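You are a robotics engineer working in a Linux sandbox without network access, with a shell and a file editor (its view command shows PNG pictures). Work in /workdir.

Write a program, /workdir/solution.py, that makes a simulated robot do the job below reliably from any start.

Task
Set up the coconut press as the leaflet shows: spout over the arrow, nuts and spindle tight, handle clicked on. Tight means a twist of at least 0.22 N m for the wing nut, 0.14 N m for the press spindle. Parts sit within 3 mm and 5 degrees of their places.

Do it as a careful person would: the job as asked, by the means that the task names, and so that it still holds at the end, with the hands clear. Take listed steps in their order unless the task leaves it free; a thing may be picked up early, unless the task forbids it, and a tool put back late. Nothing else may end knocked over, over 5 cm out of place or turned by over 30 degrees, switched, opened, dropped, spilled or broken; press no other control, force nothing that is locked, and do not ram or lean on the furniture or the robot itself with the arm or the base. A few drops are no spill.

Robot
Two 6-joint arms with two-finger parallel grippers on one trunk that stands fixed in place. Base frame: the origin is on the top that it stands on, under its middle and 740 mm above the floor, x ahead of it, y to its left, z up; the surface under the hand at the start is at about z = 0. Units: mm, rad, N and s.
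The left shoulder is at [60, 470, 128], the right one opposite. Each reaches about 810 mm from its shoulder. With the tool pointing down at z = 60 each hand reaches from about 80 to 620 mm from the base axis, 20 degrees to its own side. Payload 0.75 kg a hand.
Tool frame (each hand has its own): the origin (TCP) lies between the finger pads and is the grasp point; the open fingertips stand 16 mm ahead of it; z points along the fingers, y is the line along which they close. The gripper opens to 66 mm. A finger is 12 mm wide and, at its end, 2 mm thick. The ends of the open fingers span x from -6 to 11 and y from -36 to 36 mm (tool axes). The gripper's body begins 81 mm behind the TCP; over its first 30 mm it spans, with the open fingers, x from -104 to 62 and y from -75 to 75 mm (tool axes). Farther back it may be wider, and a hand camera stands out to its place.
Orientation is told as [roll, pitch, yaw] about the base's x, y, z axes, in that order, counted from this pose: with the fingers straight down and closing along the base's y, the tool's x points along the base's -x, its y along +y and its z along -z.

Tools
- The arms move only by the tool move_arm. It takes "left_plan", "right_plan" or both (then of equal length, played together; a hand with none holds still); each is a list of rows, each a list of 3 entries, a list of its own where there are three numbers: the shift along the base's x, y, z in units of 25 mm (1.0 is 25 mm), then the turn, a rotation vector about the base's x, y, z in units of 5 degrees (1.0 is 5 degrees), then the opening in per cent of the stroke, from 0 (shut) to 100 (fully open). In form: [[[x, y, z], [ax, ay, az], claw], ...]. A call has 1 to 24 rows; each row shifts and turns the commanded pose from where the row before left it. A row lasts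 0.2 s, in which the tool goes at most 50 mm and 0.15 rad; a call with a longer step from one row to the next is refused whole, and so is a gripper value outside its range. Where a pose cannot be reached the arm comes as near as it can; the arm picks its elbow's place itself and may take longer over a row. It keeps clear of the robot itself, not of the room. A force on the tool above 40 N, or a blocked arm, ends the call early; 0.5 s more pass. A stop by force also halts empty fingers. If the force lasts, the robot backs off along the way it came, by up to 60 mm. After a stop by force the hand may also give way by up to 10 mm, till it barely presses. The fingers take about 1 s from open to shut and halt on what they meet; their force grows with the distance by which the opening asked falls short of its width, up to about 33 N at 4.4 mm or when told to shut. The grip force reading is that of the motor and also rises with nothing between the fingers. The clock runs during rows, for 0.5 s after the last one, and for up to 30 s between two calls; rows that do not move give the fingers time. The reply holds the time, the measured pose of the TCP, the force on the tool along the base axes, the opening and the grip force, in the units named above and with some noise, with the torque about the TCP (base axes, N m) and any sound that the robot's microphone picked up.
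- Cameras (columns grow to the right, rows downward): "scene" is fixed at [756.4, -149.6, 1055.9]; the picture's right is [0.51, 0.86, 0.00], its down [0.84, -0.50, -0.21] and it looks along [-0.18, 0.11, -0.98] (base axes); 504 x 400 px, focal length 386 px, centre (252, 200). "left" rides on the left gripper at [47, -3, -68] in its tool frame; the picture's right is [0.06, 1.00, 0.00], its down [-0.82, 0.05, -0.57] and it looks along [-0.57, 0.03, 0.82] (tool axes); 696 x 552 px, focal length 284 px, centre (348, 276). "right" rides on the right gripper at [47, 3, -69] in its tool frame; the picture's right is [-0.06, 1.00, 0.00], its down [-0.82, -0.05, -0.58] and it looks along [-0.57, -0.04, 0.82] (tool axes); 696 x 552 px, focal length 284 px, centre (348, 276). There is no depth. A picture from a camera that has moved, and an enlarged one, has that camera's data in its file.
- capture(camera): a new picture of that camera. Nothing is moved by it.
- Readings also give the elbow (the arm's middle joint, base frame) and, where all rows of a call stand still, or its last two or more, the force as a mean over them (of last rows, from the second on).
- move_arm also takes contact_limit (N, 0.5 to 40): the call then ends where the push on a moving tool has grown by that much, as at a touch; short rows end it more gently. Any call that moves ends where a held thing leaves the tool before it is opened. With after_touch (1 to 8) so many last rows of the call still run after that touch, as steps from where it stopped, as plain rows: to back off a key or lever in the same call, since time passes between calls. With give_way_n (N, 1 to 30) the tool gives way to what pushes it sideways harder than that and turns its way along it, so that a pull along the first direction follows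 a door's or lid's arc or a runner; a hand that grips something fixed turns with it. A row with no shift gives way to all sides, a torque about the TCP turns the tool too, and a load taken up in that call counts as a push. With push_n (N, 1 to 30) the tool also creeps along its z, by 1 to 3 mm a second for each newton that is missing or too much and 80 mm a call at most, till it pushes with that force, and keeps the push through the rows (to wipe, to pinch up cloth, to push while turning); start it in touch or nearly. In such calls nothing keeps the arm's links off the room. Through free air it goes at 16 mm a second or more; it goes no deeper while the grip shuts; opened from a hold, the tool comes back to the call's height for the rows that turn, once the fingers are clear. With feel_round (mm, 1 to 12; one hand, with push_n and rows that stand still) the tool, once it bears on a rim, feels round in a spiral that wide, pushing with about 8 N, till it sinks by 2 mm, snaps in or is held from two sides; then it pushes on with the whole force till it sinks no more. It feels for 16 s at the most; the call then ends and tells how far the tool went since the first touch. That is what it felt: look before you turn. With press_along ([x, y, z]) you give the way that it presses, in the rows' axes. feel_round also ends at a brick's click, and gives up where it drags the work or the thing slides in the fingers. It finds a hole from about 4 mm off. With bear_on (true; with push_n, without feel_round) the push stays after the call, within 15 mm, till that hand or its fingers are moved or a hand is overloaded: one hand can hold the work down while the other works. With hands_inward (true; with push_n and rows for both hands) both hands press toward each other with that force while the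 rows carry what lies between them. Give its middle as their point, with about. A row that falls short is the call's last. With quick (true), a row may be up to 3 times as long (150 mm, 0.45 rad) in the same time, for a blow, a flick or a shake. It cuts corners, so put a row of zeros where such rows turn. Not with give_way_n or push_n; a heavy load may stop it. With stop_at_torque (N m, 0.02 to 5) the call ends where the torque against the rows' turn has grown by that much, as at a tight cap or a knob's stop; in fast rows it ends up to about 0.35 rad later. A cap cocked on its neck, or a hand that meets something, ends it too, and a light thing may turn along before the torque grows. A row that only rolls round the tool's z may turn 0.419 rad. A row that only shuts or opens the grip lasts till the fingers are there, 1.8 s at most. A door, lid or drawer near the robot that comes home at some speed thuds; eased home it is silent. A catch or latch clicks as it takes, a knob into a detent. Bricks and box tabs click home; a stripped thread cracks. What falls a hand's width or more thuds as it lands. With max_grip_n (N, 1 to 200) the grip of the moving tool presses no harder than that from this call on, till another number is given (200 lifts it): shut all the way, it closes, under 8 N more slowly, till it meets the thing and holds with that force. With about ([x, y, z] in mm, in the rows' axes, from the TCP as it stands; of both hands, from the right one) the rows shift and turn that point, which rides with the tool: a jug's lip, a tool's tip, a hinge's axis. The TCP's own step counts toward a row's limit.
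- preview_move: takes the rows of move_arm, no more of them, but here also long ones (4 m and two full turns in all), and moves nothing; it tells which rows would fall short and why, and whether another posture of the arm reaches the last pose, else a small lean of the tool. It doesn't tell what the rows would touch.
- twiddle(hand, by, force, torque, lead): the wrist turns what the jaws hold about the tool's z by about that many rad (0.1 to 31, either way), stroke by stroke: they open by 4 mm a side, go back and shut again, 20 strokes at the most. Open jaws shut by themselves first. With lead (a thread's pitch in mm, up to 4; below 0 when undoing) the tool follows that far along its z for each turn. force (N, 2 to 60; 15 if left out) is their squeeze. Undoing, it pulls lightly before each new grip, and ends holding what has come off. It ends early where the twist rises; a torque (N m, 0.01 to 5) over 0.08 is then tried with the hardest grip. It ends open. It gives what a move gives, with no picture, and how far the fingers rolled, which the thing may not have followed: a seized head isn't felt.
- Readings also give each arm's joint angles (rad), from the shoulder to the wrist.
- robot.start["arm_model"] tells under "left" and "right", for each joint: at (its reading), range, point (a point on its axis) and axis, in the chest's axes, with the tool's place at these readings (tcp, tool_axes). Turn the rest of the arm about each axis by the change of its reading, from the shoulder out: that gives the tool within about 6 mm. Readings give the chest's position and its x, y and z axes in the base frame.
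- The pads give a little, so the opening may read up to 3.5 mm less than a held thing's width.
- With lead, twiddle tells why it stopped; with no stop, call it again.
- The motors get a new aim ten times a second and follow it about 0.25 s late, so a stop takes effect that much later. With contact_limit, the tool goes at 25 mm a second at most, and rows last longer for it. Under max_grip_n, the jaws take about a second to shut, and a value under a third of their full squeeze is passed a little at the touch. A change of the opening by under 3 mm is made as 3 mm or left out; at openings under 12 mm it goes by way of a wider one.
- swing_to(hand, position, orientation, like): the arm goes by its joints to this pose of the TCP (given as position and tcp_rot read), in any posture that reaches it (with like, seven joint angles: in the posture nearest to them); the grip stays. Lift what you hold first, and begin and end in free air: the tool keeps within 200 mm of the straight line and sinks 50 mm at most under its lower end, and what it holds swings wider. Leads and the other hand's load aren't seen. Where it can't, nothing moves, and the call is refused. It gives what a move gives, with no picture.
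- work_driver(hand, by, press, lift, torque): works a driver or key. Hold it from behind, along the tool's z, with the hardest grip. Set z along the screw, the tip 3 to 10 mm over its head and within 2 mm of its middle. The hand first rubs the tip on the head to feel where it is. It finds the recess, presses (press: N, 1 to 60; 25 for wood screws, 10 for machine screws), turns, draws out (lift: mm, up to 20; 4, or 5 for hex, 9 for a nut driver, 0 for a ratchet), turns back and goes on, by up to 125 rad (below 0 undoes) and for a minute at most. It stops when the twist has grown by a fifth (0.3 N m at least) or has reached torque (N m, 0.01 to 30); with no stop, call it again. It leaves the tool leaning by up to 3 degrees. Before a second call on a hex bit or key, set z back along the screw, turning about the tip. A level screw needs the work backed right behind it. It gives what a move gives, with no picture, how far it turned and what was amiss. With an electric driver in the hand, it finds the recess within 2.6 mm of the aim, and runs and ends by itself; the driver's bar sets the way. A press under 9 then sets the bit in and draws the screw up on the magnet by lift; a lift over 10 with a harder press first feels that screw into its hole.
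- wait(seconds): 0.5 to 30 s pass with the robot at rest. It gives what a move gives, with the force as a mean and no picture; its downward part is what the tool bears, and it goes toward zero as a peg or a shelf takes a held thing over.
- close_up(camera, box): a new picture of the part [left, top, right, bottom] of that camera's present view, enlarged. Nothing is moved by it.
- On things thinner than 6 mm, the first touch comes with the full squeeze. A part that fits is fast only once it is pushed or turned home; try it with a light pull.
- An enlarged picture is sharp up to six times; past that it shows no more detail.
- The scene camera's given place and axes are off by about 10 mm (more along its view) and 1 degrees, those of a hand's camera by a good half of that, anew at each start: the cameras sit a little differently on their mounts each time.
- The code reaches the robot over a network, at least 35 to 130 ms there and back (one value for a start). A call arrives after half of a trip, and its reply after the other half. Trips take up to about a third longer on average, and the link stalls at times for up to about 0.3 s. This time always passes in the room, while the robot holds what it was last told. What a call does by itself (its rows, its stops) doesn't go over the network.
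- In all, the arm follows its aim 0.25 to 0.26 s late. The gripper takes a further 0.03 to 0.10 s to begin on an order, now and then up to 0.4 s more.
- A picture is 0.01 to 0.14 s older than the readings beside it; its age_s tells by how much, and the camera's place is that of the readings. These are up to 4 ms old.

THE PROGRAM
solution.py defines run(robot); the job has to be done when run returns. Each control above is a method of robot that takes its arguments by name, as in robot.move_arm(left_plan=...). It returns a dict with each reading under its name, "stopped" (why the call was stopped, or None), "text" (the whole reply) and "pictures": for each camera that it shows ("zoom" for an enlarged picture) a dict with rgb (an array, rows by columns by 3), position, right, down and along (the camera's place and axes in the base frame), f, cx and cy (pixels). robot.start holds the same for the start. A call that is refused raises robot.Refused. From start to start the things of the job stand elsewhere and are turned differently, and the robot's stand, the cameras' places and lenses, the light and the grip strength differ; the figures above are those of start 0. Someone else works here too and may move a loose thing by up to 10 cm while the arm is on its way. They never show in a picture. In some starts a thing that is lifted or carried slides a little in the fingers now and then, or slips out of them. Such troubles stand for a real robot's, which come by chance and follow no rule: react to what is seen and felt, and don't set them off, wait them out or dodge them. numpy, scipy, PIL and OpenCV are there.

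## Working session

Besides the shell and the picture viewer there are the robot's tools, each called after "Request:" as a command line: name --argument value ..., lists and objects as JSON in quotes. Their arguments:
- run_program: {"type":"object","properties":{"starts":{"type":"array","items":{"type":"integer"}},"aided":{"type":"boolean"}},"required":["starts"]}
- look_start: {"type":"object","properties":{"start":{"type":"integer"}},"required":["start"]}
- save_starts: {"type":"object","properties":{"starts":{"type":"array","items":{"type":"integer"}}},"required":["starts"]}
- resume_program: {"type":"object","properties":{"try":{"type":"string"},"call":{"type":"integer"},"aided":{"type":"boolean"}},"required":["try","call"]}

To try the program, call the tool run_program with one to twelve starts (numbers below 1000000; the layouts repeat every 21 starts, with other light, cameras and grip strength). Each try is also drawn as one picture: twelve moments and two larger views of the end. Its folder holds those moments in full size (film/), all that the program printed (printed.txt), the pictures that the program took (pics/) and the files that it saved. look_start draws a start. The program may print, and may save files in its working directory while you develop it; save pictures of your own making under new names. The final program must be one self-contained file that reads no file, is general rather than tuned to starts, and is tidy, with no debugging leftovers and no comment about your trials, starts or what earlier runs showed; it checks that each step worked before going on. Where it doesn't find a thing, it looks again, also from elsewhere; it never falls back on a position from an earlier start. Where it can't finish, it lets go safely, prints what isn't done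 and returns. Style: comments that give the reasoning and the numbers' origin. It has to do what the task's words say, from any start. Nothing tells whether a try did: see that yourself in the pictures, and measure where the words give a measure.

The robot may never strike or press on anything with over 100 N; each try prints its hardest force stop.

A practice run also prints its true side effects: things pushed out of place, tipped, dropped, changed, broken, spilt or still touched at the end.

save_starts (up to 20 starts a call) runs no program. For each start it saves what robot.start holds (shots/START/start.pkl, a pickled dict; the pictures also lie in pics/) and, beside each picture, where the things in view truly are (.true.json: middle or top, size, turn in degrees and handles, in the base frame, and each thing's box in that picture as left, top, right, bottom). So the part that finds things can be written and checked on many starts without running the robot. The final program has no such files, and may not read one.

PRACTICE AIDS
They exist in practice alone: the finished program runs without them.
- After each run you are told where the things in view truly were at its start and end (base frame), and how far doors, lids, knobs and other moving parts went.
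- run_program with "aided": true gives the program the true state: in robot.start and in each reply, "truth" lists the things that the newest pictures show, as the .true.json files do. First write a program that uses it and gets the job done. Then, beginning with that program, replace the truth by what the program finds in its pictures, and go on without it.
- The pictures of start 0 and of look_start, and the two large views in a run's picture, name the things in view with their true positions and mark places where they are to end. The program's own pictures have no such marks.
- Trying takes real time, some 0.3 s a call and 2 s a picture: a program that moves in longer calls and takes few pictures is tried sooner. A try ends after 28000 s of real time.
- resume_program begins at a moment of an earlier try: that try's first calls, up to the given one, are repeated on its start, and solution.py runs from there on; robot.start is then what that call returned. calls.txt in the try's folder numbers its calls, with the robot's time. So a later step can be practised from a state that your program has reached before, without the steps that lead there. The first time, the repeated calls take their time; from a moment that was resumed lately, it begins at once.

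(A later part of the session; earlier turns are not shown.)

```bash
cd /workdir && cat src/i_press.py
```

```text
# ---------------------------------------------------------------- the press

# The pitches were counted in close-ups. A wing nut looks the same after half a turn, the
# spindle's square after a quarter, so each stroke ends as the last one began.
NUT_THREAD = Thread(1.25, .22, np.pi, 17, (17, 60 * DEG, 24))  # the fingers' edges push the wings, like a fork
SPINDLE_THREAD = Thread(3., .14, np.pi / 2, 64, (85.5, 0, 0))  # the pads clamp the square


class Job(Handler):
    def workplace(self):
        """Where both hands reach the press: as near to the leaflet as it goes.

        Midway between the shoulders neither hand stands upright over the spindle; 25 mm to one
        side one nearly does. The left side is better, since the rack is there.
        """
        leaflet = self.leaflet.pose()
        others = [thing for thing in self.things if thing.found and thing not in (self.base, self.leaflet)]
        places = []
        for y in range(-40, 60, 5):
            T = leaflet @ shift((y - leaflet[1, 3]) / leaflet[1, 0], -80)
            T = shift(*T[:2, 3]) @ spin(2, yaw_of(self.base.pose()) + wrap(yaw_of(T) - yaw_of(self.base.pose()), np.pi))
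            room = min(apart(self.base.shape, T, thing.shape, thing.pose()) for thing in others)
            places.append((min(abs(T[1, 3] - 25), abs(T[1, 3] + 25) + 20) + 10 * max(10 - room, 0), T))
        return min(places, key=lambda place: place[0])[1]

    def post_grasp(self, arm, goal):
        """A grasp low on the arm's post, in the base's frame, that works from here to the goal.

        A post that is dragged along the pads creeps, at worst out of the tips, so a pad should push it.
        """
        x = POST_X * np.sign(self.base.pose()[1, 0] * arm.links.shoulder[1])
        here, there = Room(self, arm), Room(self, arm, {self.base: goal})
        grasps = [((z - 45) / 30 + abs(lean - 45) / 40, shift(x, 0, z) @ pointing(yaw * DEG, lean * DEG) @ shift(-3))
                  for z in (45, 55, 65, 75, 85) for lean in (20, 30, 40, 50, 60) for yaw in range(0, 360, 15)]
        drag, choices = -unit((inv(self.base.pose()) @ goal)[:2, 3]), []
        for cost, G in grasps:
            outward = unit(G[:2, 2]) @ drag
            choices.append((cost + 2 * abs(outward) + 3 * max(outward, 0) + there.strain([goal @ G]),
                            [self.base.pose() @ G @ shift(z=z) for z in (0, -30, -60)], G))
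        choices = [c for c in choices if c[0] < np.inf and there.clearance(arm.angles(goal @ c[2]), 40) > 7]
        best = here.best(choices, 40)
        if not best:
            raise Trouble(f'the {arm.side} hand cannot get at its post')
        return best[1]

    def together(self, aims):
        """Plays one aim for each arm at the same time."""
        n = max(len(arm.dense([aim], 12.)) for arm, aim in zip(self.arms, aims))
        reply = self.robot.move_arm(**{arm.side + '_plan': arm.rows(np.linspace(arm.aim, aim, n + 1)[1:])
                                       for arm, aim in zip(self.arms, aims)})
        for arm in self.arms:
            arm.take_reply(reply)
        if reply['stopped']:
            raise Trouble(f"the arms were {reply['stopped']}")

    def slide_base(self, goal):
        """Each hand pulls at its post, the harder the farther it is behind."""
        start = self.base.pose()
        grasps = [inv(start) @ arm.pose() for arm in self.arms]
        n = 1 + int(norm((goal - start)[:3, 3]) / 15)
        pulls = [5 * unit((goal - start)[:3, 3]) for _ in self.arms]  # it slides at about 15 N in all
        for k in range(1, n + 4):
            wanted = [between(start, goal, min(k / n, 1)) @ G for G in grasps]
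            self.together([arm.lead([arm.angles(T)])[0] + arm.give(pull)
                           for arm, T, pull in zip(self.arms, wanted, pulls)])
            behind = np.array([(T - arm.pose())[:3, 3] * (1, 1, 0) for arm, T in zip(self.arms, wanted)])
            # The posts keep their distance, so an error in it must not make the arms fight.
            across = unit((wanted[0] - wanted[1])[:3, 3] * (1, 1, 0))
            behind -= np.outer((behind - behind.mean(0)) @ across, across)
            if k >= n and max(norm(behind, axis=1)) < 4:
                break
            for pull, way in zip(pulls, behind):
                pull += np.clip(.15 * way, -2, 2)
        self.together([arm.links.q + arm.sag for arm in self.arms])
        left, right = (apply(arm.pose() @ inv(G), (G[0, 3], 0, 0)) for arm, G in zip(self.arms, grasps))
        across = (left - right) * np.sign(grasps[0][0, 3])
        self.base.put(None, shift(*(left + right)[:2] / 2) @ spin(2, np.arctan2(across[1], across[0])),
                      spread(.05, 3., 5., .1))

    def fetch_base(self):
        """Slides the base to where the hands can work on it from above."""
        base = self.base
        if not base.found:
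            self.find(base)
        goal = self.workplace()
        if norm((goal - base.pose())[:3, 3]) < 12:
            return
        grasps = [self.post_grasp(arm, goal) for arm in self.arms]
        try:
            for arm, G in zip(self.arms, grasps):
                arm.grip(40)
                self.travel(arm, base.pose() @ G @ shift(z=-60))
            for arm, G in zip(self.arms, grasps):
                if not self.look(arm, base):
                    raise Trouble('the base is not where it was')
                arm.line(base.pose() @ G)
                arm.settle(base.pose() @ G, within=(2., 2., 1.5, 3.))
            for arm in self.arms:
                arm.grip(0)
                if abs(arm.gap - 14) > 3:
                    raise Trouble(f'the {arm.side} hand missed its post')
            self.slide_base(goal)
            for arm in self.arms:
                arm.grip(40)
                arm.line(arm.pose() @ shift(z=-60))
            if not any([self.look(arm, base) for arm in self.arms]):
                raise Trouble('the base is not where it was pulled to')
        except Trouble:
            base.found = False
            raise
        self.park(*self.arms)

    def upright(self, arm, thing, z, depth=8., stroke=0., turn=0.):
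        """The most upright tool pose on the thing's axis that the arm reaches, closing at turn from its x.

        The height z lies depth mm behind the fingers' ends, and the wrist is rolled back for a stroke.
        """
        point = apply(thing.pose(), (0, 0, z))
        away = spin(2, np.arctan2(*(point - arm.links.shoulder)[1::-1]))
        for lean in np.arange(0, 30) * DEG:
            poses = [shift(*point) @ away @ spin(1, -lean) @ inv(away) @ S
                     @ pointing(yaw_of(thing.pose()) + np.pi / 2 + turn) @ shift(z=depth - 16)
                     for S in twins(thing.period)]
            T = min(poses, key=lambda T: (arm.angles(T)[5] + stroke / 2 + .3) % (2 * np.pi))
            if arm.slack(arm.angles(T)) > .08:
                return T
        raise Trouble(f'the {arm.side} hand cannot get over the {thing.name}')

    def see_seated(self, camera, thing, doubt=spread(1., 4., .5, 1.)):
        """Sees how the thing stands against its seat; doubt: how it may have moved since the last look."""
        thing.loosen(doubt)
        picture = self.shoot(camera, thing.skin(), 25)
        self.observe_turn(camera, picture, thing)
        if not self.observe(camera, picture, thing, moved=spread(4., 15., 3., 3.)):
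            thing.found = False
            raise Trouble(f'the {thing.name} is not where it was put')
        self.observe_turn(camera, picture, thing)
        for mark in thing.seat.marks:
            self.observe(camera, picture, mark, least=.5)

    def centre(self, bundle):
        """The bundle bounces aside as it lands; shut fingertips on its top drag it back to the middle."""
        seat = bundle.seat
        top = shift(*apply(seat.pose(), (0, 0, BUNDLE_HIGH)))
        poses = [(abs(lean - 20) / 40, top @ pointing(yaw * DEG, lean * DEG) @ shift(-11, 0, -17.5))
                 for yaw in range(0, 360, 15) for lean in (10, 20, 30)]
        for arm in sorted(self.arms, key=lambda arm: norm((arm.pose() - top)[:3, 3])):
            best = Room(self, arm, {bundle: None}, alone=True).best([(c, lifted(T, 0, 45), T) for c, T in poses], 0)
            if best:
                break
        else:
            raise Trouble('neither hand gets into the basket')
        self.park(self.other(arm))
        self.travel(arm, shift(z=45) @ best[1])
        for attempt in range(8):
            arm.grip(OPEN)
            # Only its top shows, which tells little of its tilt and height; a flat foot settles these.
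            bundle.put(seat.parent, seat.place, spread(.1, 1., 3., .3))
            if not self.look(arm, bundle, *seat.marks, margin=25, least=.3):
                bundle.found = False
                raise Trouble('the bundle does not lie in the basket')
            way = ((seat.pose() + self.basket.pose()) / 2 - bundle.pose())[:3, 3] * (1, 1, 0)
            if norm(way) < .8 + .12 * attempt or attempt == 7:
                return
            arm.grip(0)
            # Dragged by its middle it would tip, so the fingers come down 11 mm behind that.
            arm.drag(shift(*-way - 11 * unit(way)) @ best[1], way)
            arm.line(shift(z=45) @ arm.pose(), 8., free=False)

    def tighten(self, arm, thing, thread, drag):
        """Turns on in small steps till the twist is there. False if it isn't within a third of a turn.

        The reading holds the wrist's friction (drag), which wanders by up to 0.07 N m; hence 0.12 are
        added. A weak grip may be forced open before that; the bare twist then has to do.
        """
        z, turn, gap = thread.lock
        T = self.upright(arm, thing, z, stroke=2., turn=turn) @ shift(-3)
        arm.line(T, 8.)
        arm.settle(T, within=(1.5, 3., 1., 1.2))
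        arm.grip(gap)
        gaps, twists = [arm.gap], []
        for _ in range(40):
            arm.roll(.05)
            gaps.append(arm.gap)
            twists.append(arm.twist - drag)
            if max(twists) > thread.tight + (.03 if arm.gap > min(gaps) + 1.5 else .12):
                arm.relax()
                return True
        return False

    def screw(self, thing):
        """Runs the thing down, stroke by stroke, till it binds on its seat, and tightens it."""
        seat, thread, width, drags = thing.seat, thing.seat.thread, HOLDS[thing.name].width, [.1]
        arm = self.nearest(thing.pose()[:3, 3])
        self.park(self.other(arm))
        arm.grip(width + 9, max_grip_n=200)
        self.travel(arm, arm.raised(self.upright(arm, thing, thread.grip, stroke=thread.stroke) @ shift(z=-30), 0))
        arm.anchor()
        bound = False
        for stroke in range(int(seat.release / thread.pitch * 2 * np.pi / thread.stroke) + 8):
            if stroke < 2 or stroke % 4 == 0 or bound:
                self.see_seated(arm.camera, thing)
            low = seat.miss(thing)[3] < 2  # any higher, it is the fingers that bind
            if bound and low:
                tight = self.tighten(arm, thing, thread, np.median(drags))
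                arm.grip(width + 9)
                self.see_seated(arm.camera, thing)
                if tight:
                    return self.back_off(arm)
            T = self.upright(arm, thing, thread.grip, stroke=thread.stroke)
            if stroke == 0 or bound:
                arm.line(T, 8.)
            arm.settle(T, within=(1.5, 3., 1.2, 1.5))
            arm.grip(width - 8)
            if abs(arm.gap - width) > 4:
                raise Trouble(f'the fingers missed the {thing.name}')
            if seat.miss(thing)[3] > seat.release - 1:  # a light push starts the thread
                arm.play([arm.links.q + arm.sag + arm.give(-4 * UP)])
            start = arm.links.q[5]
            bound = not arm.roll(thread.stroke / 2 - arm.aim[5], .25, stop_at_torque=.6 * thread.tight if low else .18)
            drags += [] if bound else [arm.twist]
            turned = arm.links.q[5] - start
            thing.move(spin(2, -turned) @ shift(z=-thread.pitch * turned / (2 * np.pi)))
            arm.grip(width + 9, then=() if bound else arm.rolled(-thread.stroke))
        raise Trouble(f'the {thing.name} does not come tight')

    def click(self, thing):
        """Presses the handle home with a fingertip either side of the square, till the snap is heard."""
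        def fast():
            sounds = self.left.sounds, self.right.sounds
            return sum(s.count('snap') - s.count('pop') for s in sounds) > 0

        arm = self.nearest(thing.pose()[:3, 3])
        if not fast():
            self.park(self.other(arm))
            arm.grip(18)
            self.travel(arm, arm.raised(self.upright(arm, thing, 16, 0) @ shift(z=-25), 0))
            self.see_seated(arm.camera, thing)
            T = self.upright(arm, thing, 20, 0) @ shift(-4)
            arm.line(T, 8.)
            arm.settle(T, within=(2., 3., 1., 1.5))
            for force in (20, 25, 30):  # push fits take up to 25 N
                if not fast():
                    arm.press(force, 24)
            self.back_off(arm)
        if not fast():
            raise Trouble('the handle did not click')

    def sits(self, thing):
        """Whether the thing is in its seat, with a margin on the task's 3 mm and 5 degrees.

        What is screwed or clicked on only has to stand on its thread or square. The bundle shows
        poorly in the basket's shade; the plate's height tells later that it lies flat.
        """
        seat = thing.seat
        tilt, yaw, offset, height = seat.miss(thing)
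        if thing is self.bundle:
            return tilt < 15 and offset < 7 and height < 10
        if seat.thread or thing is self.handle:
            return tilt < 8 and abs(yaw) < 4 and offset < 3 and -4 < height < seat.release + 2.5
        return tilt < 3 and abs(yaw) < 3.5 and offset < 2.4 and abs(height) < 2.2

    def seated(self, thing):
        """Like sits; but a thing that is there and seems not to sit first gets a look from the best side."""
        place = thing.pose()[:3, 3]
        if thing.at_seat(place) and not self.sits(thing):
            arm = self.nearest(place)
            self.park(self.other(arm))
            if self.watch(arm, thing, thing.seat.marks):
                self.see_seated(arm.camera, thing)
        return self.sits(thing)

    def mount(self, thing):
        if not thing.found:
            self.find(thing)
        if not self.seated(thing):
            arm = self.bring(thing)
            if thing is not self.bundle:
                self.see_seated(arm.camera, thing, spread(0, 0, 0, 0))
            if not self.seated(thing):
                raise Trouble(f'the {thing.name} does not sit right')
        thing.hand_to(thing.seat.parent)
        if thing is self.bundle:
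            self.centre(thing)
        elif thing.seat.thread:
            self.screw(thing)
        elif thing is self.handle:
            self.click(thing)

    def check(self):
        """Takes the hands clear and sees that the spout and the handle, which a knock could shift, are in place."""
        for thing in (self.pan, self.handle):
            self.park(*self.arms)
            self.scene.loosen(spread(.1, .1, 2., 2.))  # the base may have crept since that camera saw it
            self.see_seated(self.scene, thing, spread(.5, 1., .5, .5))
            if not self.seated(thing):
                raise Trouble(f'the {thing.name} has left its place')
        self.park(*self.arms)

    def seats(self, arrow):
        """Each part with its seat, as the leaflet shows it; the sizes are those of the shapes."""
        base, pan, basket, beam, spindle = self.base, self.pan, self.basket, self.beam, self.spindle
        floor = BASE_TOP + PAN_FLOOR
        studs = [shift(side * POST_X * np.sign(base.pose()[1, 0]), 0, SHOULDER_Z + BEAM_HIGH) for side in (-1, 1)]
        return [
            (pan, Seat([base], shift(z=BASE_TOP) @ spin(2, arrow), 2 * np.pi, 4.8, 150, (1., 1., .6))),
            (basket, Seat([base, pan], shift(z=floor), 0, 5.5, 148, (1., 10., .6))),
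            (self.bundle, Seat([base, basket, pan], shift(z=floor), 0, 70, 148, (2., 10., .8), 37, 'drop')),
            (self.plate, Seat([base, basket, pan], shift(z=floor + BUNDLE_HIGH), 0, 15, 95, (1., 10., .5))),
            (beam, Seat([base], shift(z=SHOULDER_Z), np.pi, 27, 42, (.7, .3, .5), way='feel')),
            # A nut sinks 1.2 mm onto the stud's tip before its thread takes.
            *[(nut, Seat([base, beam], stud, 0, 9, 24, (1., 10., .7), 7.8, thread=NUT_THREAD))
              for nut, stud in zip(self.nuts, studs)],
            (spindle, Seat([beam, base], shift(z=-18.5), 0, 42.5, 52, (1., 10., .7), 11.5, thread=SPINDLE_THREAD)),
            # The handle's catch bears it 2 mm over the collar.
            (self.handle, Seat([spindle, beam], shift(z=74), np.pi / 2, 14, 26, (1., 1.5, .7), 2))]

    def persist(self, step, *arguments):
        """Does a step, and after a mishap tries again."""
        for attempt in range(5):
            try:
                if attempt:
                    self.recover()
                return step(*arguments)
            except (Trouble, self.robot.Refused) as trouble:
                print(f'Mishap: {trouble}.')
                last = trouble
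        raise Trouble(last)

    def prepare(self):
        """Finds all things, calibrates the arms, fetches the base and gives each part its seat."""
        self.persist(self.survey)
        for arm in self.arms:
            self.persist(self.calibrate, arm)
        for thing in self.things:
            if not thing.found:
                self.persist(self.find, thing)
        self.persist(self.fetch_base)
        for thing, seat in self.seats(self.persist(self.arrow_turn)):
            thing.seat = seat

    def give_up(self):
        try:
            self.persist(self.recover)
        except Trouble:
            print('The hands could not be taken clear.')
            for arm in self.arms:
                arm.grip(OPEN)


def run(robot):
    job = Job(robot)
    left = [job.pan, job.basket, job.bundle, job.plate, job.beam, *job.nuts, job.spindle, job.handle]
    try:
        job.prepare()
        while left:
            job.persist(job.mount, left[0])
            left.pop(0)
        job.persist(job.check)
        print('The press is set up.')
    except Trouble as trouble:
        print(f"Gave up: {trouble}. Not done: {', '.join([thing.name for thing in left] + ['the last check'])}.")
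        job.give_up()
```

```bash
cd /workdir && cat src/a_geometry.py src/f_bench.py; cat build.sh mk.sh summ.sh; cat dev/r0.py dev/r19.py
```

```text
"""Sets up the coconut press: pan, basket, bundle, plate, beam, wing nuts, spindle, handle.

Every part is found by fitting its known edges to the pictures. One Kalman filter holds the
parts' poses together with the errors of the cameras and of the arms' readings, so each look
also calibrates the robot. Lengths are in mm; angles are in rad unless a name says deg.
"""
import functools
import itertools

import cv2
import numpy as np
from numpy.linalg import norm
from scipy.spatial import ConvexHull, KDTree
from scipy.spatial.transform import Rotation

DEG = np.pi / 180
UP = np.array([0., 0., 1.])


class Trouble(Exception):
    """A step did not work; the text says how."""


# ---------------------------------------------------------------- geometry

def unit(v):
    v = np.asarray(v, float)
    return v / np.maximum(norm(v, axis=-1, keepdims=True), 1e-12)


def frame(R=None, p=(0, 0, 0)):
    T = np.eye(4)
    if R is not None:
        T[:3, :3] = R
    T[:3, 3] = p
    return T


def shift(x=0., y=0., z=0.):
    return frame(None, (x, y, z))


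def spin(axis, angle):
    """A turn about the x, y or z axis (0, 1, 2)."""
    i, j = (axis + 1) % 3, (axis + 2) % 3
    T = np.eye(4)
    T[i, i] = T[j, j] = np.cos(angle)
    T[j, i] = np.sin(angle)
    T[i, j] = -T[j, i]
    return T


def inv(T):
    return frame(T[:3, :3].T, -T[:3, :3].T @ T[:3, 3])


def apply(T, P):
    return np.asarray(P, float) @ T[:3, :3].T + T[:3, 3]


def motion(x):
    """The frame for six numbers: a rotation vector, then a shift."""
    return frame(Rotation.from_rotvec(np.array(x[:3], float)).as_matrix(), x[3:])


def numbers(T):
    """The inverse of motion."""
    return np.r_[Rotation.from_matrix(T[:3, :3]).as_rotvec(), T[:3, 3]]


def between(A, B, part):
    return A @ motion(part * numbers(inv(A) @ B))


def adjoint(T):
    """Carries a small motion from the frame T into the frame that T is given in."""
    A = np.zeros((6, 6))
    A[:3, :3] = A[3:, 3:] = T[:3, :3]
    A[3:, :3] = np.cross(T[:3, 3], T[:3, :3].T).T
    return A


def yaw_of(T):
    return np.arctan2(T[1, 0] - T[0, 1], T[0, 0] + T[1, 1])


def tilt_of(T):
    return np.arccos(np.clip(T[2, 2], -1, 1))


def wrap(angle, period=2 * np.pi):
    return (angle + period / 2) % period - period / 2


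def spread(tilt_deg, yaw_deg, level, height):
    """A pose's covariance from its standard deviations."""
    return np.diag(np.square([tilt_deg * DEG, tilt_deg * DEG, yaw_deg * DEG, level, level, height]))


def in_axes(T, covariance):
    """A covariance that is given in the room's axes, in those of the pose T."""
    A = adjoint(frame(T[:3, :3].T))
    return A @ covariance @ A.T


# ---------------------------------------------------------------- looking

class Bench:
    """The arms, the cameras and the things on the table."""

    def __init__(self, robot):
        self.robot, self.known = robot, Filter()
        self.left, self.right = self.arms = [Arm(robot, side, self.known) for side in ('left', 'right')]
        picture = Picture(robot.start['pictures']['scene'])
        self.scene = Camera(self.known, 'scene', None, picture.read, spread(.8, .8, 8., 14.), picture)
        half = np.pi
        self.things = [Thing(self.known, *kind) for kind in (
            ('base', base_shape(), half), ('leaflet', leaflet_shape(), 2 * half),
            ('board', slab_shape(BOARD_TOP), half), ('rack', slab_shape(RACK_TOP), half),
            ('pan', pan_shape(), 2 * half), ('basket', basket_shape(), 0, (90, 0)), ('plate', plate_shape(), 0),
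            ('bundle', bundle_shape(), 0, (90, 0)), ('beam', beam_shape(), half), ('handle', handle_shape(), half),
            ('spindle', spindle_shape(), half / 2, (80, 0), (80, 45)),
            *[('wing nut', nut_shape(), half, (90, -18), (90, 18), (122, 0))] * 2)]
        (self.base, self.leaflet, self.board, self.rack, self.pan, self.basket, self.plate, self.bundle,
         self.beam, self.handle, self.spindle, *self.nuts) = self.things

    def shoot(self, camera, points=None, margin=0.):
        """A new picture; enlarged to just show these points of the room and a margin in mm."""
        if points is None:
            data = self.robot.capture(camera=camera.name)['pictures'][camera.name]
        else:
            wide, C = camera.wide, apply(inv(camera.pose()), points)
            uv, pad = wide.project(C), margin * wide.f / np.maximum(C[:, 2:], 30)
            lo, hi = np.clip([(uv - pad).min(0), (uv + pad).max(0)], 0, wide.size)
            half = wide.size / 2 * np.clip(((hi - lo) / wide.size).max(), 1 / 6, 1)
            middle = np.clip((lo + hi) / 2, half, wide.size - half)
            box = np.round(np.r_[middle - half, middle + half]).astype(int).tolist()
            data = self.robot.close_up(camera=camera.name, box=box)['pictures']['zoom']
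        picture = Picture(data)
        for arm in self.arms:
            if camera is arm.camera:  # the joints may have crept since the last move
                arm.take_pose(picture.read @ inv(camera.nominal))
        return picture

    def matcher(self, camera, picture, thing):
        """A matcher that leaves out what the arms and the other things hide."""
        view = inv(camera.pose())
        screens = [(t.shape, view @ t.pose(), 0.) for t in self.things if t.found and t is not thing]
        for arm in self.arms:
            if camera is arm.camera:
                screens.append((finger_shape(round(arm.gap, 1)), view @ arm.pose(), -.7))
            else:
                screens += [(shape, view @ T, -4.) for shape, T in arm.solids()]
        return Matcher(picture, thing.shape, screens)

    def accept(self, camera, body, seen, information):
        # However many pixels agree, a shape is no truer than about 0.2 mm and 0.2 degrees; the bundle is lumpy.
        floor = spread(1., 1., .6, .6) if body is self.bundle else spread(.2, .2, .2, .2)
        self.known.update(body, camera, seen, np.linalg.solve(np.eye(6) + information @ floor, information))

    def observe(self, camera, picture, thing, least=.35, moved=None):
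        """Looks for the thing where it is expected, and learns from it. True if it is there.

        moved: the covariance of a mishap that may have befallen it, tried where the fit is poor.
        """
        matcher, expected = self.matcher(camera, picture, thing), inv(camera.pose()) @ thing.pose()
        # A search that is too narrow ends on the wrong edges, so it covers more than the doubt.
        doubt = 3 * self.known.doubt(thing, camera)
        found = matcher.find(expected, doubt)
        if moved is not None and found[0] < .65:
            wider = matcher.find(expected, doubt + moved)
            if wider[0] > max(found[0] + .06, least):
                found = wider
                thing.loosen(moved)
        if found[0] >= least:
            self.accept(camera, thing, *found[1:])
        return found[0] >= least

    def observe_turn(self, camera, picture, thing):
        """Tries every turn about its axis, since most edges of a pan, a nut or the spindle fit at any."""
        if thing in (self.pan, self.spindle, *self.nuts):
            matcher, seen = self.matcher(camera, picture, thing), inv(camera.pose()) @ thing.pose()
            turns = np.arange(0, thing.period, (2 if thing is self.pan else 5) * DEG)
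            matches = [matcher.match(seen @ spin(2, turn)) for turn in turns]
            # A sum of what exceeds chance, for a mean would favour the turns that hide the spout.
            scores = [(match - .15).sum() / (len(matches[0]) + 10) for match in matches]
            if max(scores) > scores[0] + .015:
                thing.move(spin(2, turns[np.argmax(scores)]))
                thing.loosen(spread(0, 3., 0, 0))
                self.observe(camera, picture, thing)

    def observe_fingers(self, arm, picture):
        """The fingers in their own camera's picture tell where that camera sits on the hand."""
        matcher = Matcher(picture, finger_edges(arm.gap))
        share, seen, information = matcher.find(inv(arm.camera.place), self.known.doubt(arm.tool, arm.camera))
        if share > .6:
            self.accept(arm.camera, arm.tool, seen, information)
        return share > .6

    def resting(self, thing, x, y, yaw, tilt=0., roll=0.):
        """The pose of a thing that stands or lies at this place, and the doubt that goes with it."""
        T, z, doubt = shift(x, y) @ spin(2, yaw) @ spin(0, tilt) @ spin(2, roll), 0., spread(.05, 10., 30., .1)
        if thing in (self.base, self.leaflet, self.board, self.rack):
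            return T, doubt
        radius = np.abs(thing.shape.skin[:, 0]).max()
        for slab, top in ((self.board, BOARD_TOP), (self.rack, RACK_TOP), (self.base, BASE_TOP)):
            outside = (np.abs(apply(inv(slab.pose()), (x, y, 0))) - slab.shape.bounds[1])[:2].max()
            if slab.found and outside < -6:
                z = top
            elif slab.found and outside < radius and slab is self.board:  # it may stand aslant on the edge
                z, doubt = .7 * top, spread(8., 10., 30., 2.5)
        if tilt:
            z -= apply(T, thing.shape.skin)[:, 2].min()
        elif thing.at_seat((x, y)):  # let fall, it may have stuck on the way in
            short = min(thing.seat.mouth / 2, 10)
            z, doubt = thing.seat.pose()[2, 3] + short, spread(4., 10., 30., short)
        elif thing is self.spindle and z == RACK_TOP:
            z -= SPINDLE_SUNK
        return shift(z=z) @ T, doubt

    def candidates(self, camera, picture, thing, area, turns):
        """The likeliest poses of the thing within the area (x0, x1, y0, y1), of the turns (yaw, tilt, roll).

        Gives for each the share, pose and information of its fit, and the resting pose with its doubt.
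        """
        matcher, view = self.matcher(camera, picture, thing), inv(camera.pose())
        distance = norm(apply(view, (np.mean(area[:2]), np.mean(area[2:]), 0)))
        stride, pixel = min(70., distance / 8), distance / picture.f
        cell = int(np.clip(thing.shape.radius / 25 / pixel, 2, 6))
        bare, slid = Matcher(picture, thing.shape), []
        for x in np.arange(area[0] + stride / 2, area[1] + stride / 2, stride):
            for y in np.arange(area[2] + stride / 2, area[3] + stride / 2, stride):
                for turn in turns:
                    W = self.resting(thing, x, y, *turn)[0]
                    match, T = bare.slide(view @ W, in_axes(W, spread(0, 0, 30., 0)), .7 * stride / pixel, cell)
                    slid.append((match, *(camera.pose() @ T)[:2, 3], *turn))
        found, tried = [], []
        for _, x, y, yaw, tilt, roll in sorted(slid, reverse=True):
            W, doubt = self.resting(thing, x, y, yaw, tilt, roll)
            if any(norm((W - V)[:2, 3]) < 8 and norm((W - V)[:3, :3]) < .42 for V in tried) or self.occupied(thing, W):
                continue
            tried.append(W)
            rolled = spread(2., 15., .5, .5) if tilt else 0
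            near = in_axes(W, spread(.7, 0, 0, 5.) + np.minimum(doubt, spread(8., 4., 4., 10.))) + rolled
            found.append((*matcher.find(view @ W, near), W, in_axes(W, doubt) + rolled))
            if len(tried) == 6:
                break
        return found

    def occupied(self, thing, T):
        """Whether another part or the rack is known to be where this thing would be."""
        def depth(other):
            return -other.shape.distance(apply(inv(other.pose()) @ T, thing.shape.skin)).min()

        if thing in (self.leaflet, self.board, self.rack) or thing.at_seat(T[:3, 3]):
            return False
        if self.rack.found and thing is not self.spindle and depth(self.rack) > 5:
            return True
        parts = [t for t in self.things if t.found and t not in (thing, self.leaflet, self.board, self.rack)]
        return any(depth(part) > 1.2 or norm((part.pose() - T)[:3, 3]) < 15 for part in parts)

    def search(self, thing, views, yaw=(0., np.pi), least=.4, fallen=False):
        """Finds a thing that is turned by yaw[0] +- yaw[1] in one of the views (camera, picture, area)."""
        span = min(2 * yaw[1], thing.period)
        n = 1 + int(span * np.clip(thing.shape.radius / 10, 3, 12))
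        kinds = [[(yaw[0] + span * ((k + .5) / n - .5), 0., 0.) for k in range(n)]]
        if fallen:
            kinds += [[np.multiply((a, *fall), DEG) for a in range(0, 360, 10)] for fall in thing.falls]
        thing.found = False
        found = [(*f, camera, picture) for camera, picture, area in views for turns in kinds
                 for f in self.candidates(camera, picture, thing, area, turns) if f[0] >= least]
        if found:
            # Most things land on their feet, so a standing pose gets a bonus.
            _, seen, information, W, doubt, camera, picture = max(found, key=lambda f: f[0] + .12 * f[3][2, 2])
            thing.put(None, W, doubt)
            self.accept(camera, thing, seen, information)
            self.observe_turn(camera, picture, thing)
            thing.found = True
        return thing.found
#!/bin/bash
# build.sh [extra files]: src/*.py (+ dev hooks) -> solution.py
cd /workdir; cat src/[a-z]_*.py "$@" > solution.py; python -m py_compile solution.py && wc -l solution.py
#!/bin/bash
# mk.sh script.py [checkpoint.pkl]: development build
cd /workdir; rm -f tmp/ck.py; touch tmp/ck.py
if [ -n "$2" ]; then python - "$2" <<'P' 
import sys,base64,zlib,pickle
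b=open(sys.argv[1],'rb').read(); open('/workdir/tmp/ck.py','w').write('CK=%r\n'%base64.b64encode(zlib.compress(b)).decode()); print('resume at call',pickle.loads(b)['n'])
P
fi
./build.sh dev/hook.py tmp/ck.py "$1"
#!/bin/bash
# short digest of a round
for d in runs/$1_*; do echo "=== $d"; grep -E "ALL DONE|Mishap|Trouble|Error|SEATED (plate|basket)|centred|tighten|heard|STOPPED.*force|OUT OF|== 9|find " $d/printed.txt | sed -E 's/tilt [0-9.]+ yaw 0.0 //; s/ +/ /g; s/(tighten drag [0-9.-]+:).*( [^ ]+ [^ ]+ [^ ]+ ->)/\1 ..\2/' | cut -c1-150; done
VERBOSE=False
def truth_of(j,t):
    j.robot.capture(camera='scene')
    return [(x['centre'],x['yaw'],x['tilt']) for x in j.robot.truth if x['name']==NAMES[t.name]]
def topple(j,t,rng,area,z,tilts):
    H=HOLDS[t.name]; arm=j.nearest(t.pose()[:3,3])
    b=Room(j,arm,alone=True).best([(20*(1-abs(G[2,0])),lifted(t.pose()@S@G,0,20),S@G) for c,G,_ in H.grasps if abs(G[2,1])<.01 for S in twins(t.period)],H.opening)
    j.approach(t,arm,b[1],H.opening); j.take(t,arm,H.width); R=Room(j,arm)
    for k in range(20000):
        T=shift(z=z+k/500)@j.resting(t,rng.uniform(*area[:2]),rng.uniform(*area[2:]),rng.uniform(0,6.3),(rng.uniform(*tilts)-k/1000)*DEG,rng.uniform(-.35,.35)+np.pi*rng.integers(2) if t.period==np.pi else rng.uniform(0,6.3))[0]
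        q=arm.angles(arm.carrying(T))
        if arm.slack(q)>.2 and R.clearance(q,loaded=True)>z+2 and min(apart(t.shape,T,o.shape,o.pose()) for o in j.things if o not in(t,j.rack,j.board))>25: break
    else: raise Trouble('no pose')
    j.travel(arm,shift(z=20)@arm.carrying(T)); arm.settle(T,t); j.let_go(arm); j.park(arm); print('TOPPLED',truth_of(j,t))
def script(j):
    standard(j,1)
    rng=np.random.default_rng(int(abs(j.base.pose()[0,3])*1000))
    for t,tilts in((j.basket,(62,85)),(j.bundle,(62,85)),(j.plate,(85,105))):
        try:
            j.persist(lambda:(t.found or j.find(t),topple(j,t,rng,(400,620,-380,-130),6,tilts)))
            t.found=False; dump(j,'top'+t.name)
            if t is not j.plate: j.persist(j.mount,t); print('MOUNTED',truth_of(j,t))
        except Trouble as e:
            print('FAILED',e); j.recover()
```

```bash
cd /workdir && sed -n 80,135p src/h_job.py; cat src/d_filter.py | sed -n 60,154p; cat dev/hook.py; cat dev/ck.py dev/ed.py; cat dev/r0.py
```

```text
                J = matcher.rates(seen, points, normal)
                self.accept(arm.camera, body, seen, J.T @ J / 4)
            total = np.trace(self.known.doubt(thing, marks[0])[3:, 3:])
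            self.known.covariance, arm.links.q = saved
            return total

        room = Room(self, arm)
        poses = self.viewpoints(arm, thing.pose()[:3, 3], 220, (20, 40, 60))
        return self.go_to_any(arm, sorted((T for T in poses if room.clearance(arm.angles(T)) > 25), key=doubt))

    def overview(self, points, distance=300., margin=0.):
        """A picture of these points from above by the nearer hand: (camera, picture), or None."""
        arm = self.nearest(points.mean(0))
        self.park(self.other(arm))
        poses = self.viewpoints(arm, points.mean(0), distance)
        if not self.go_to_any(arm, sorted(poses, key=lambda T: -(T @ arm.camera.place)[2, 3])):
            return None
        arm.grip(OPEN)  # shut fingers hide a third of the view
        return arm.camera, self.shoot(arm.camera, points, margin)

    def spot(self, thing, camera, picture, area):
        """Whether the thing is in the area. A shadow or a corner may mimic it, but hardly from a second side."""
        if self.search(thing, [(camera, picture, area)], least=.42, fallen=True):
            view = self.overview(thing.skin(), 200 + thing.shape.radius, 25)
            thing.found = not view or self.observe(*view, thing, .5, spread(5., 10., 3., 3.))
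            if view and thing.found:
                self.observe_turn(*view, thing)
        return thing.found

    def find(self, thing):
        """Looks for a thing round its last place, then all over the table; from afar, then with the hands."""
        last = thing.pose()
        side = np.clip(8 * thing.shape.radius, 150, 400)  # so that it is at least 60 pixels wide
        areas = [tuple(np.add.outer(last[:2, 3], (-side / 2, side / 2)).flat)]
        areas += sorted(tiles(TABLE, side), key=lambda area: norm(corners(area).mean(0) - last[:3, 3]))
        for some in (areas[:len(areas) // 4 + 1], areas[len(areas) // 4 + 1:]):
            for area in some:
                self.park(*self.arms)
                if self.spot(thing, self.scene, self.shoot(self.scene, corners(area)), area):
                    return
            for area in some:
                view = self.overview(corners(area))
                if view and self.spot(thing, *view, area):
                    return
        thing.parent, thing.place = None, last
        raise Trouble(f'the {thing.name} was not found')

    def survey(self):
        """Finds the things with the scene camera, first where they are laid out for the job."""
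        for arm in self.arms:
            arm.anchor()
            arm.follow([arm.angles(self.parking(arm))], 45.)
        shots = {area: self.shoot(self.scene, corners(area)) for area in (RIGHT, MIDDLE, LEFT)}
        for thing, shot, area in ((self.base, MIDDLE, (430, 640, -100, 180)), (self.rack, LEFT, (480, 620, 200, 410)),
                                  (self.board, RIGHT, (480, 620, -400, -190)),
                                  (self.leaflet, MIDDLE, (220, 360, -80, 130))):
    def move(self, M):
        """Moves the body by M, given in its own frame."""
        change = np.eye(len(self.known.covariance))
        change[self.slot, self.slot] = adjoint(inv(M))
        self.known.covariance = change @ self.known.covariance @ change.T
        self.place = self.place @ M

    def loosen(self, covariance, keep=1.):
        """Keeps that share of what is known about the place and adds new doubt."""
        self.known.covariance[self.slot] *= keep
        self.known.covariance[:, self.slot] *= keep
        self.known.covariance[self.slot, self.slot] += covariance

    def put(self, parent, place, covariance):
        self.parent, self.place = parent, place
        self.loosen(covariance, keep=0.)

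    def hand_to(self, parent):
        """From now on the body moves with another parent."""
        change = np.eye(len(self.known.covariance))
        change[self.slot] = self.known.rates(self, parent)
        self.known.covariance = change @ self.known.covariance @ change.T
        self.parent, self.place = parent, inv(parent.pose()) @ self.pose() if parent else self.pose()


class Thing(Body):
    """period: the turn about its z after which it looks the same; 0 for a round thing.

    falls: the ways to lie from which one hand can set it up again, as turns (deg) about its x and its z.
    """

    def __init__(self, known, name, shape, period, *falls):
        super().__init__(known, None, np.eye(4), np.zeros((6, 6)))
        self.name, self.shape, self.period, self.falls = name, shape, period, falls
        self.found, self.seat, self.grasps_tried = False, None, []

    def at_seat(self, point):
        return self.seat is not None and norm(self.seat.pose()[:2, 3] - point[:2]) < 15

    def skin(self):
        return apply(self.pose(), self.shape.skin)


class Linkage:
    """An arm's six joints, each of which truly stands at its reading plus an unknown offset.

    The angles are counted so that the tool's axes are Rz(a) Ry(b + c) Rz(d) Ry(e) Rz(f), with
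    the elbow up and e above 0.
    """

    def __init__(self, known, parent, model, chest):
        points = np.array(model['point']) + chest
        tcp = np.array(model['tcp']) + chest
        self.parent, self.shoulder = parent, points[1]
        self.lengths = norm([points[3] - points[1], points[5] - points[3], tcp - points[5]], axis=1)
        self.q = self.angles(frame(np.array(model['tool_axes']).T, tcp))
        # The waist and the rolls have ranges that are the same both ways, so their signs don't matter.
        joints = [0, 1, 3, 4, 5, 6]
        zero = (self.q - np.array(model['at'])[joints]) * [0, 1, 1, 0, 1, 0]
        self.limits = np.array(model['range'])[joints] + zero[:, None]
        self.offsets = np.zeros(6)
        self.slot = known.add(self, np.diag(np.square(np.array([1., 1.2, 1.5, 3.5, 3.5, 3.5]) * DEG)))

    def frames(self, q):
        upper, fore, hand = self.lengths
        frames = [frame(None, self.shoulder)]
        for axis, angle, length in zip((2, 1, 1, 2, 1, 2), q, (0, 0, upper, fore, 0, 0)):
            frames.append(frames[-1] @ shift(z=length) @ spin(axis, angle))
        return frames[1:] + [frames[-1] @ shift(z=hand)]

    def tool(self, q):
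        return self.frames(q)[-1]

    def angles(self, T):
        """The joint angles for a pose of the tool; out of reach the elbow comes out straight."""
        upper, fore, hand = self.lengths
        x, y, z = T[:3, 3] - hand * T[:3, 2] - self.shoulder
        a = np.arctan2(y, x)
        c = np.arccos(np.clip((x * x + y * y + z * z - upper ** 2 - fore ** 2) / (2 * upper * fore), -1, 1))
        b = np.arctan2(np.hypot(x, y), z) - np.arctan2(fore * np.sin(c), upper + fore * np.cos(c))
        M = (spin(2, a) @ spin(1, b + c)).T[:3, :3] @ T[:3, :3]
        return np.array([a, b, c, np.arctan2(M[1, 2], M[0, 2]), tilt_of(M), np.arctan2(M[2, 1], -M[2, 0])])

    def pose(self):
        return self.parent.pose() @ self.tool(self.q + self.offsets)

    def twists(self):
        stand = self.parent.pose()
        return np.array([adjoint(stand @ F)[:, axis]
                         for F, axis in zip(self.frames(self.q + self.offsets), (2, 1, 1, 2, 1, 2))]).T

    def nudge(self, x):
        self.offsets = self.offsets + x



# ======== development hooks
import pickle, os, time, base64, zlib, traceback
np.set_printoptions(precision=1,suppress=True,linewidth=200)
NAMES=dict(base='coconut press base',leaflet='coconut press leaflet',board='press parts board',rack='press parts rack',pan='drip pan',basket='pierced basket',plate='pressing plate',bundle='grated coconut bundle',beam='cross beam',handle='red press handle',spindle='press spindle'); NAMES['wing nut']='wing nut'
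OFF=dict(pan=(0,-14.5,13),leaflet=(0,96.5,133),base=(0,0,80),board=(0,0,5),rack=(0,0,14.5),basket=(0,0,35),plate=(0,0,18),bundle=(0,0,27.5),beam=(0,0,12),handle=(0,0,8),spindle=(0,0,44)); OFF['wing nut']=(0,0,11)
class Proxy:
    def __init__(s,r,n=0): s.r=r; s.n=n; s.start=r.start; s.Refused=r.Refused; s.truth=r.start.get('truth'); s.trace=open('trace.txt','w')
    def __getattr__(s,name):
        def call(**kw):
            o=getattr(s.r,name)(**kw); s.n+=1
            if 'left_position' in o: s.last=o
            if o.get('truth'): s.truth=o['truth']
            if o.get('stopped'): print(f'   [{s.n}] STOPPED',o['stopped'][:170])
            if 'out of reach' in o.get('text',''): print(f'   [{s.n}] OUT OF REACH')
            t=o.get('text','')
            for line in t.split('\n'):
                if 'sound' in line.lower() or 'heard' in line.lower() or 'microphone' in line.lower(): print(f'   [{s.n}]',line[:160])
            if name=='move_arm':
                for h in('left','right'):
                    if h+'_plan' in kw: s.trace.write(f"{s.n} {h} rows {len(kw[h+'_plan'])} p {np.array(o[h+'_position'])} f {np.array(o[h+'_ft_force'])} tq {o[h+'_torque']} gap {o[h+'_finger_gap']} {o[h+'_finger_force']}\n")
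                s.trace.flush()
            return o
        return call
def terr(job,thing):
    l=[t for t in job.robot.truth or [] if t['name']==NAMES[thing.name]]
    if not l: return ''
    c=apply(thing.pose(),OFF[thing.name]); t=min(l,key=lambda t:norm(c-t['centre']))
    return f" err {c-t['centre']} yaw {wrap(yaw_of(thing.pose())-t['yaw']*DEG,thing.period)/DEG if thing.period else 0:.1f} tilt {tilt_of(thing.pose())/DEG:.1f}/{t['tilt']}"
def dump(job,name):
    M=job.known.members; ix=lambda m:None if m is None else [k for k,x in enumerate(M) if x is m][0]
    D=dict(n=job.robot.n,start=job.start0,cov=job.known.covariance,members=[dict(parent=ix(m.parent),**{k:v for k,v in vars(m).items() if k not in('known','parent','shape','wide','slot','seat')}) for m in M],
           arms=[dict(held=ix(a.held),**{k:v for k,v in vars(a).items() if k in('claw','width','opening','sag','aim','gap','force','twist','sounds')}) for a in job.arms],extra={k:v for k,v in vars(job).items() if isinstance(v,(int,float,str,np.ndarray))})
    pickle.dump(D,open(f'ck_{name}.pkl','wb')); print(f"== {name} done at call {job.robot.n}, sim {job.robot.last['time']:.0f}s real {time.time()-T0:.0f}s",flush=True)
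def load(robot,D):
    class R: start=D['start']
    job=Job(R); job.start0=D['start']; job.robot=Proxy(robot,globals().get('AT') or D['n']); M=job.known.members; job.known.covariance=D['cov']
    for m,d in zip(M,D['members']):
        vars(m).update(d); m.parent=None if d['parent'] is None else M[d['parent']]
    for a,d in zip(job.arms,D['arms']):
        vars(a).update(d); a.held=None if d['held'] is None else M[d['held']]; a.robot=job.robot
    vars(job).update(D['extra'])
    if hasattr(job,'arrow'):
        for t,s in job.seats(job.arrow): t.seat=s
    return job
_shoot=Bench.shoot
def shoot(self,camera,*a,**k):
    p=_shoot(self,camera,*a,**k); p.n=self.robot.n; p.im=p.rgb[:,:,::-1].copy()
    if KEEP:
        M=self.known.members
        pickle.dump(dict(rgb=cv2.imencode('.png',p.rgb)[1],f=p.f,centre=p.centre,read=p.read,cam=camera.name,campose=camera.pose(),things=[(t.name,t.found,t.pose(),self.known.doubt(t,camera)) for t in self.things],arms=[(x.pose(),x.gap,x.links.q) for x in self.arms],truth=self.robot.truth),open(f'p{p.n:04d}.pkl','wb'))
    return p
Bench.shoot=shoot
def _dots(im,uv,col):
    for u in uv: cv2.circle(im,(int(round(u[0]*16)),int(round(u[1]*16))),14,col,-1,cv2.LINE_AA,4)
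_find=Matcher.find
def find(self,*a,**k):
    global LAST; LAST=_find(self,*a,**k); return LAST
Matcher.find=find
_observe=Bench.observe
def observe(self,camera,picture,thing,*a,**k):
    ex=inv(camera.pose())@thing.pose(); m=self.matcher(camera,picture,thing)
    ok=_observe(self,camera,picture,thing,*a,**k); x=numbers(inv(ex)@LAST[1]); uv=m.visible(LAST[1],7)[1]
    if not(ok and LAST[0]>.55 and norm(x[3:])<1.5 and not VERBOSE): print(f'   [{picture.n}] {camera.name} sees {thing.name} {LAST[0]:.2f} n{len(uv)} {"" if ok else "NO "}moved {x[:3]/DEG} {x[3:]}'+terr(self,thing))
    _dots(picture.im,uv,(0,255,0) if ok else (0,0,255)); cv2.imwrite(f'o{picture.n:04d}.jpg',picture.im); return ok
Bench.observe=observe
_search=Bench.search
def search(self,thing,*a,**k):
    ok=_search(self,thing,*a,**k)
    if not ok or VERBOSE: print('   search',thing.name,ok,thing.pose()[:3,3],terr(self,thing) if ok else '')
    return ok
Bench.search=search
def wrap_method(cls,name,before=None,after=None):
    f=getattr(cls,name)
    def g(self,*a,**k):
        if before: before(self,*a,**k)
        r=f(self,*a,**k)
        if after: after(self,r,*a,**k)
        return r
    setattr(cls,name,g)
SEAT=None
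def fm(seat,t): return 'tilt %.1f yaw %.1f off %.1f h %.1f'%seat.miss(t)+f' xy {(inv(seat.pose())@t.pose())[:2,3]}'
def tmiss(j,t):
    l=[x for x in j.robot.truth or [] if x['name']==NAMES[t.name]]; b=[x for x in j.robot.truth or [] if x['name']==NAMES['base']]
    if not l or not b: return ''
    x=min(l,key=lambda x:norm(t.pose()[:3,3]-x['centre'])); return f" TRUE rel {np.subtract(x['centre'],b[0]['centre'])+(0,0,80)} yaw {x['yaw']-b[0]['yaw']} tilt {x['tilt']}"
def _lower(j,arm,seat):
    global SEAT; SEAT=seat
    if not seat.marks: print('   to free place',seat.pose()[:3,3])
wrap_method(Handler,'lower',_lower)
def _take(j,t,arm,G,*k):
    global SEAT; SEAT=None; print(f'[{j.robot.n}] take {t.name} {arm.side} lean {np.arctan2(-G[2,0],-G[2,2])/DEG:.0f}/{np.arcsin(G[2,1])/DEG:.0f} at {t.pose()[:3,3]}')
wrap_method(Handler,'approach',_take)
wrap_method(Handler,'take',None,lambda j,r,t,arm,*k:print('   gap',arm.gap,j.robot.last[arm.side+'_finger_force']))
wrap_method(Handler,'see_held',None,lambda j,r,arm,eye,*a,**k:SEAT and print(f'   [{j.robot.n}] {eye.side[0]} {fm(SEAT,arm.held)} f {arm.force}'))
wrap_method(Job,'see_seated',None,lambda j,r,cam,t,*d:print(f'   [{j.robot.n}] SEATED {t.name} {fm(t.seat,t)}{tmiss(j,t)}'))
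wrap_method(Job,'tighten',lambda j,arm,t,th,drag:print(f'   [{j.robot.n}] tighten drag {drag:.2f}:',end=''),lambda j,r,arm,*a:print(f' -> {r} lean {180-tilt_of(arm.pose())/DEG:.0f}'))
wrap_method(Arm,'roll',None,lambda a,r,angle,*x,**k:print(f' {a.twist:.2f}/{a.gap}',end='') if angle==.05 else (not r or VERBOSE) and print(f'   stroke {r} q5 {a.links.q[5]:.2f} twist {a.twist:.2f} gap {a.gap}'))
wrap_method(Arm,'press',None,lambda a,r,F,*x,**k:print(f'   [{a.robot.n}] pressed {F} {k}'))
wrap_method(Looker,'find',lambda j,t:print(f'[{j.robot.n}] find {t.name}'),lambda j,r,t:print('   found',t.pose()[:3,3],terr(j,t)))
wrap_method(Handler,'recover',lambda j:print(f'[{j.robot.n}] recover'))
wrap_method(Job,'fetch_base',lambda j:print(f'[{j.robot.n}] fetch_base'),lambda j,r:print('   base at',j.base.pose()[:3,3],terr(j,j.base)))
_arrow=Looker.arrow_turn
def arrow_turn(j): j.arrow=float(_arrow(j)); return j.arrow
Looker.arrow_turn=arrow_turn
wrap_method(Arm,'drag',lambda a,T,way:print(f'   drag {way[:2]}'+tmiss(JOB,JOB.bundle)))
wrap_method(Job,'centre',None,lambda j,r,t:print('   centred',fm(t.seat,t),tmiss(j,t)))
def standard(job,upto=99):
    if CK:
        for a in job.arms:
            if not a.held: a.anchor()
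    if not hasattr(job,'arrow'):
        job.prepare(); job.done=0; print('arrow',job.arrow); dump(job,'0prep')
    for k,(thing,seat) in enumerate(job.seats(job.arrow)):
        if k<job.done or k>=upto: continue
        job.persist(job.mount,thing); job.done=k+1; dump(job,f"{k+1}{thing.name.split()[-1]}")
    if upto>=9: job.persist(job.check); print('ALL DONE')
script=standard
KEEP=True; VERBOSE=False; CK=None; T0=time.time()
def run(robot):
    if CK: job=load(robot,pickle.loads(zlib.decompress(base64.b64decode(CK))))
    else:
        job=Job(Proxy(robot)); job.start0={k:v for k,v in robot.start.items() if k!='truth'}
        job.start0['pictures']={c:{**p,'rgb':np.zeros_like(p['rgb'])} for c,p in robot.start['pictures'].items()}
    global JOB; JOB=job
    try: script(job)
    except Exception:
        traceback.print_exc(file=__import__('sys').stdout); dump(job,'fail')
    print(' '*4000)
import sys,pickle; sys.path.insert(0,'/workdir')
import os; os.chdir('/workdir/tmp')
from solution import *
import solution
class Dummy:
    Refused=Exception
def job_at(path):
    D=pickle.load(open('/workdir/'+path,'rb')); d=Dummy(); d.start=D['start']; return solution.load(d,D)
def sub(f,a,b,n=1):
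    f='/workdir/'+f; s=open(f).read(); assert s.count(a)==n,(f,a,s.count(a)); open(f,'w').write(s.replace(a,b))
def cut(f,a,b,new):
    "replaces from a up to (not including) b"
    f='/workdir/'+f; s=open(f).read(); assert s.count(a)==1,(f,a,s.count(a)); i=s.index(a); j=s.index(b,i) if b else len(s); open(f,'w').write(s[:i]+new+s[j:])
VERBOSE=False
```

```bash
cd /workdir && grep -n -i "out of reach" runs/061_start44/trace.txt | head -20; grep -n -i "reach" runs/061_start44/calls.txt | head; cat runs/061_start44/printed.txt | tail -60 | cut -c1-220
```

```text
   [217] OUT OF REACH
Mishap: row 1 steps farther than a row can; nothing moved.
[217] recover
   [219] OUT OF REACH
Mishap: row 1 steps farther than a row can; nothing moved.
[219] recover
   [221] OUT OF REACH
Mishap: row 1 steps farther than a row can; nothing moved.
[221] recover
   [223] OUT OF REACH
Mishap: row 1 steps farther than a row can; nothing moved.
[223] recover
   [225] OUT OF REACH
Mishap: row 1 steps farther than a row can; nothing moved.
FAILED row 1 steps farther than a row can; nothing moved
[225] recover
   [227] OUT OF REACH
Traceback (most recent call last):
  File "solution.py", line 2286, in script
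    if t is not j.plate: j.persist(j.mount,t); print('MOUNTED',truth_of(j,t))
                         ~~~~~~~~~^^^^^^^^^^^
  File "solution.py", line 2101, in persist
    raise Trouble(last)
<run_path>.Trouble: row 1 steps farther than a row can; nothing moved

During handling of the above exception, another exception occurred:

Traceback (most recent call last):
  File "solution.py", line 2262, in run
    try: script(job)
         ~~~~~~^^^^^
  File "solution.py", line 2288, in script
    print('FAILED',e); j.recover()
                       ~~~~~~~~~^^
  File "solution.py", line 2213, in g
    r=f(self,*a,**k)
  File "solution.py", line 1693, in recover
    arm.line(arm.raised(arm.pose(), arm.pose()[2, 3] + 30), 8., free=False)
    ~~~~~~~~^^^^^^^^^^^^^^^^^^^^^^^^^^^^^^^^^^^^^^^^^^^^^^^^^^^^^^^^^^^^^^^
  File "solution.py", line 876, in line
    self.follow(self.straight(goal), pace, free)
    ~~~~~~~~~~~^^^^^^^^^^^^^^^^^^^^^^^^^^^^^^^^^
  File "solution.py", line 863, in follow
    if not self.play(aims, pace):
           ~~~~~~~~~^^^^^^^^^^^^
  File "solution.py", line 837, in play
    return self.send(self.dense(aims, pace), **options)
           ~~~~~~~~~^^^^^^^^^^^^^^^^^^^^^^^^^^^^^^^^^^^
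  File "solution.py", line 842, in send
    reply = self.robot.move_arm(**{self.side + '_plan': self.rows(aims[k:k + 24])}, **options)
  File "solution.py", line 2147, in call
    o=getattr(s.r,name)(**kw); s.n+=1
Refused: row 1 steps farther than a row can; nothing moved
== fail done at call 227, sim 368s real 434s
                                                                                                                                                                                                                            
```

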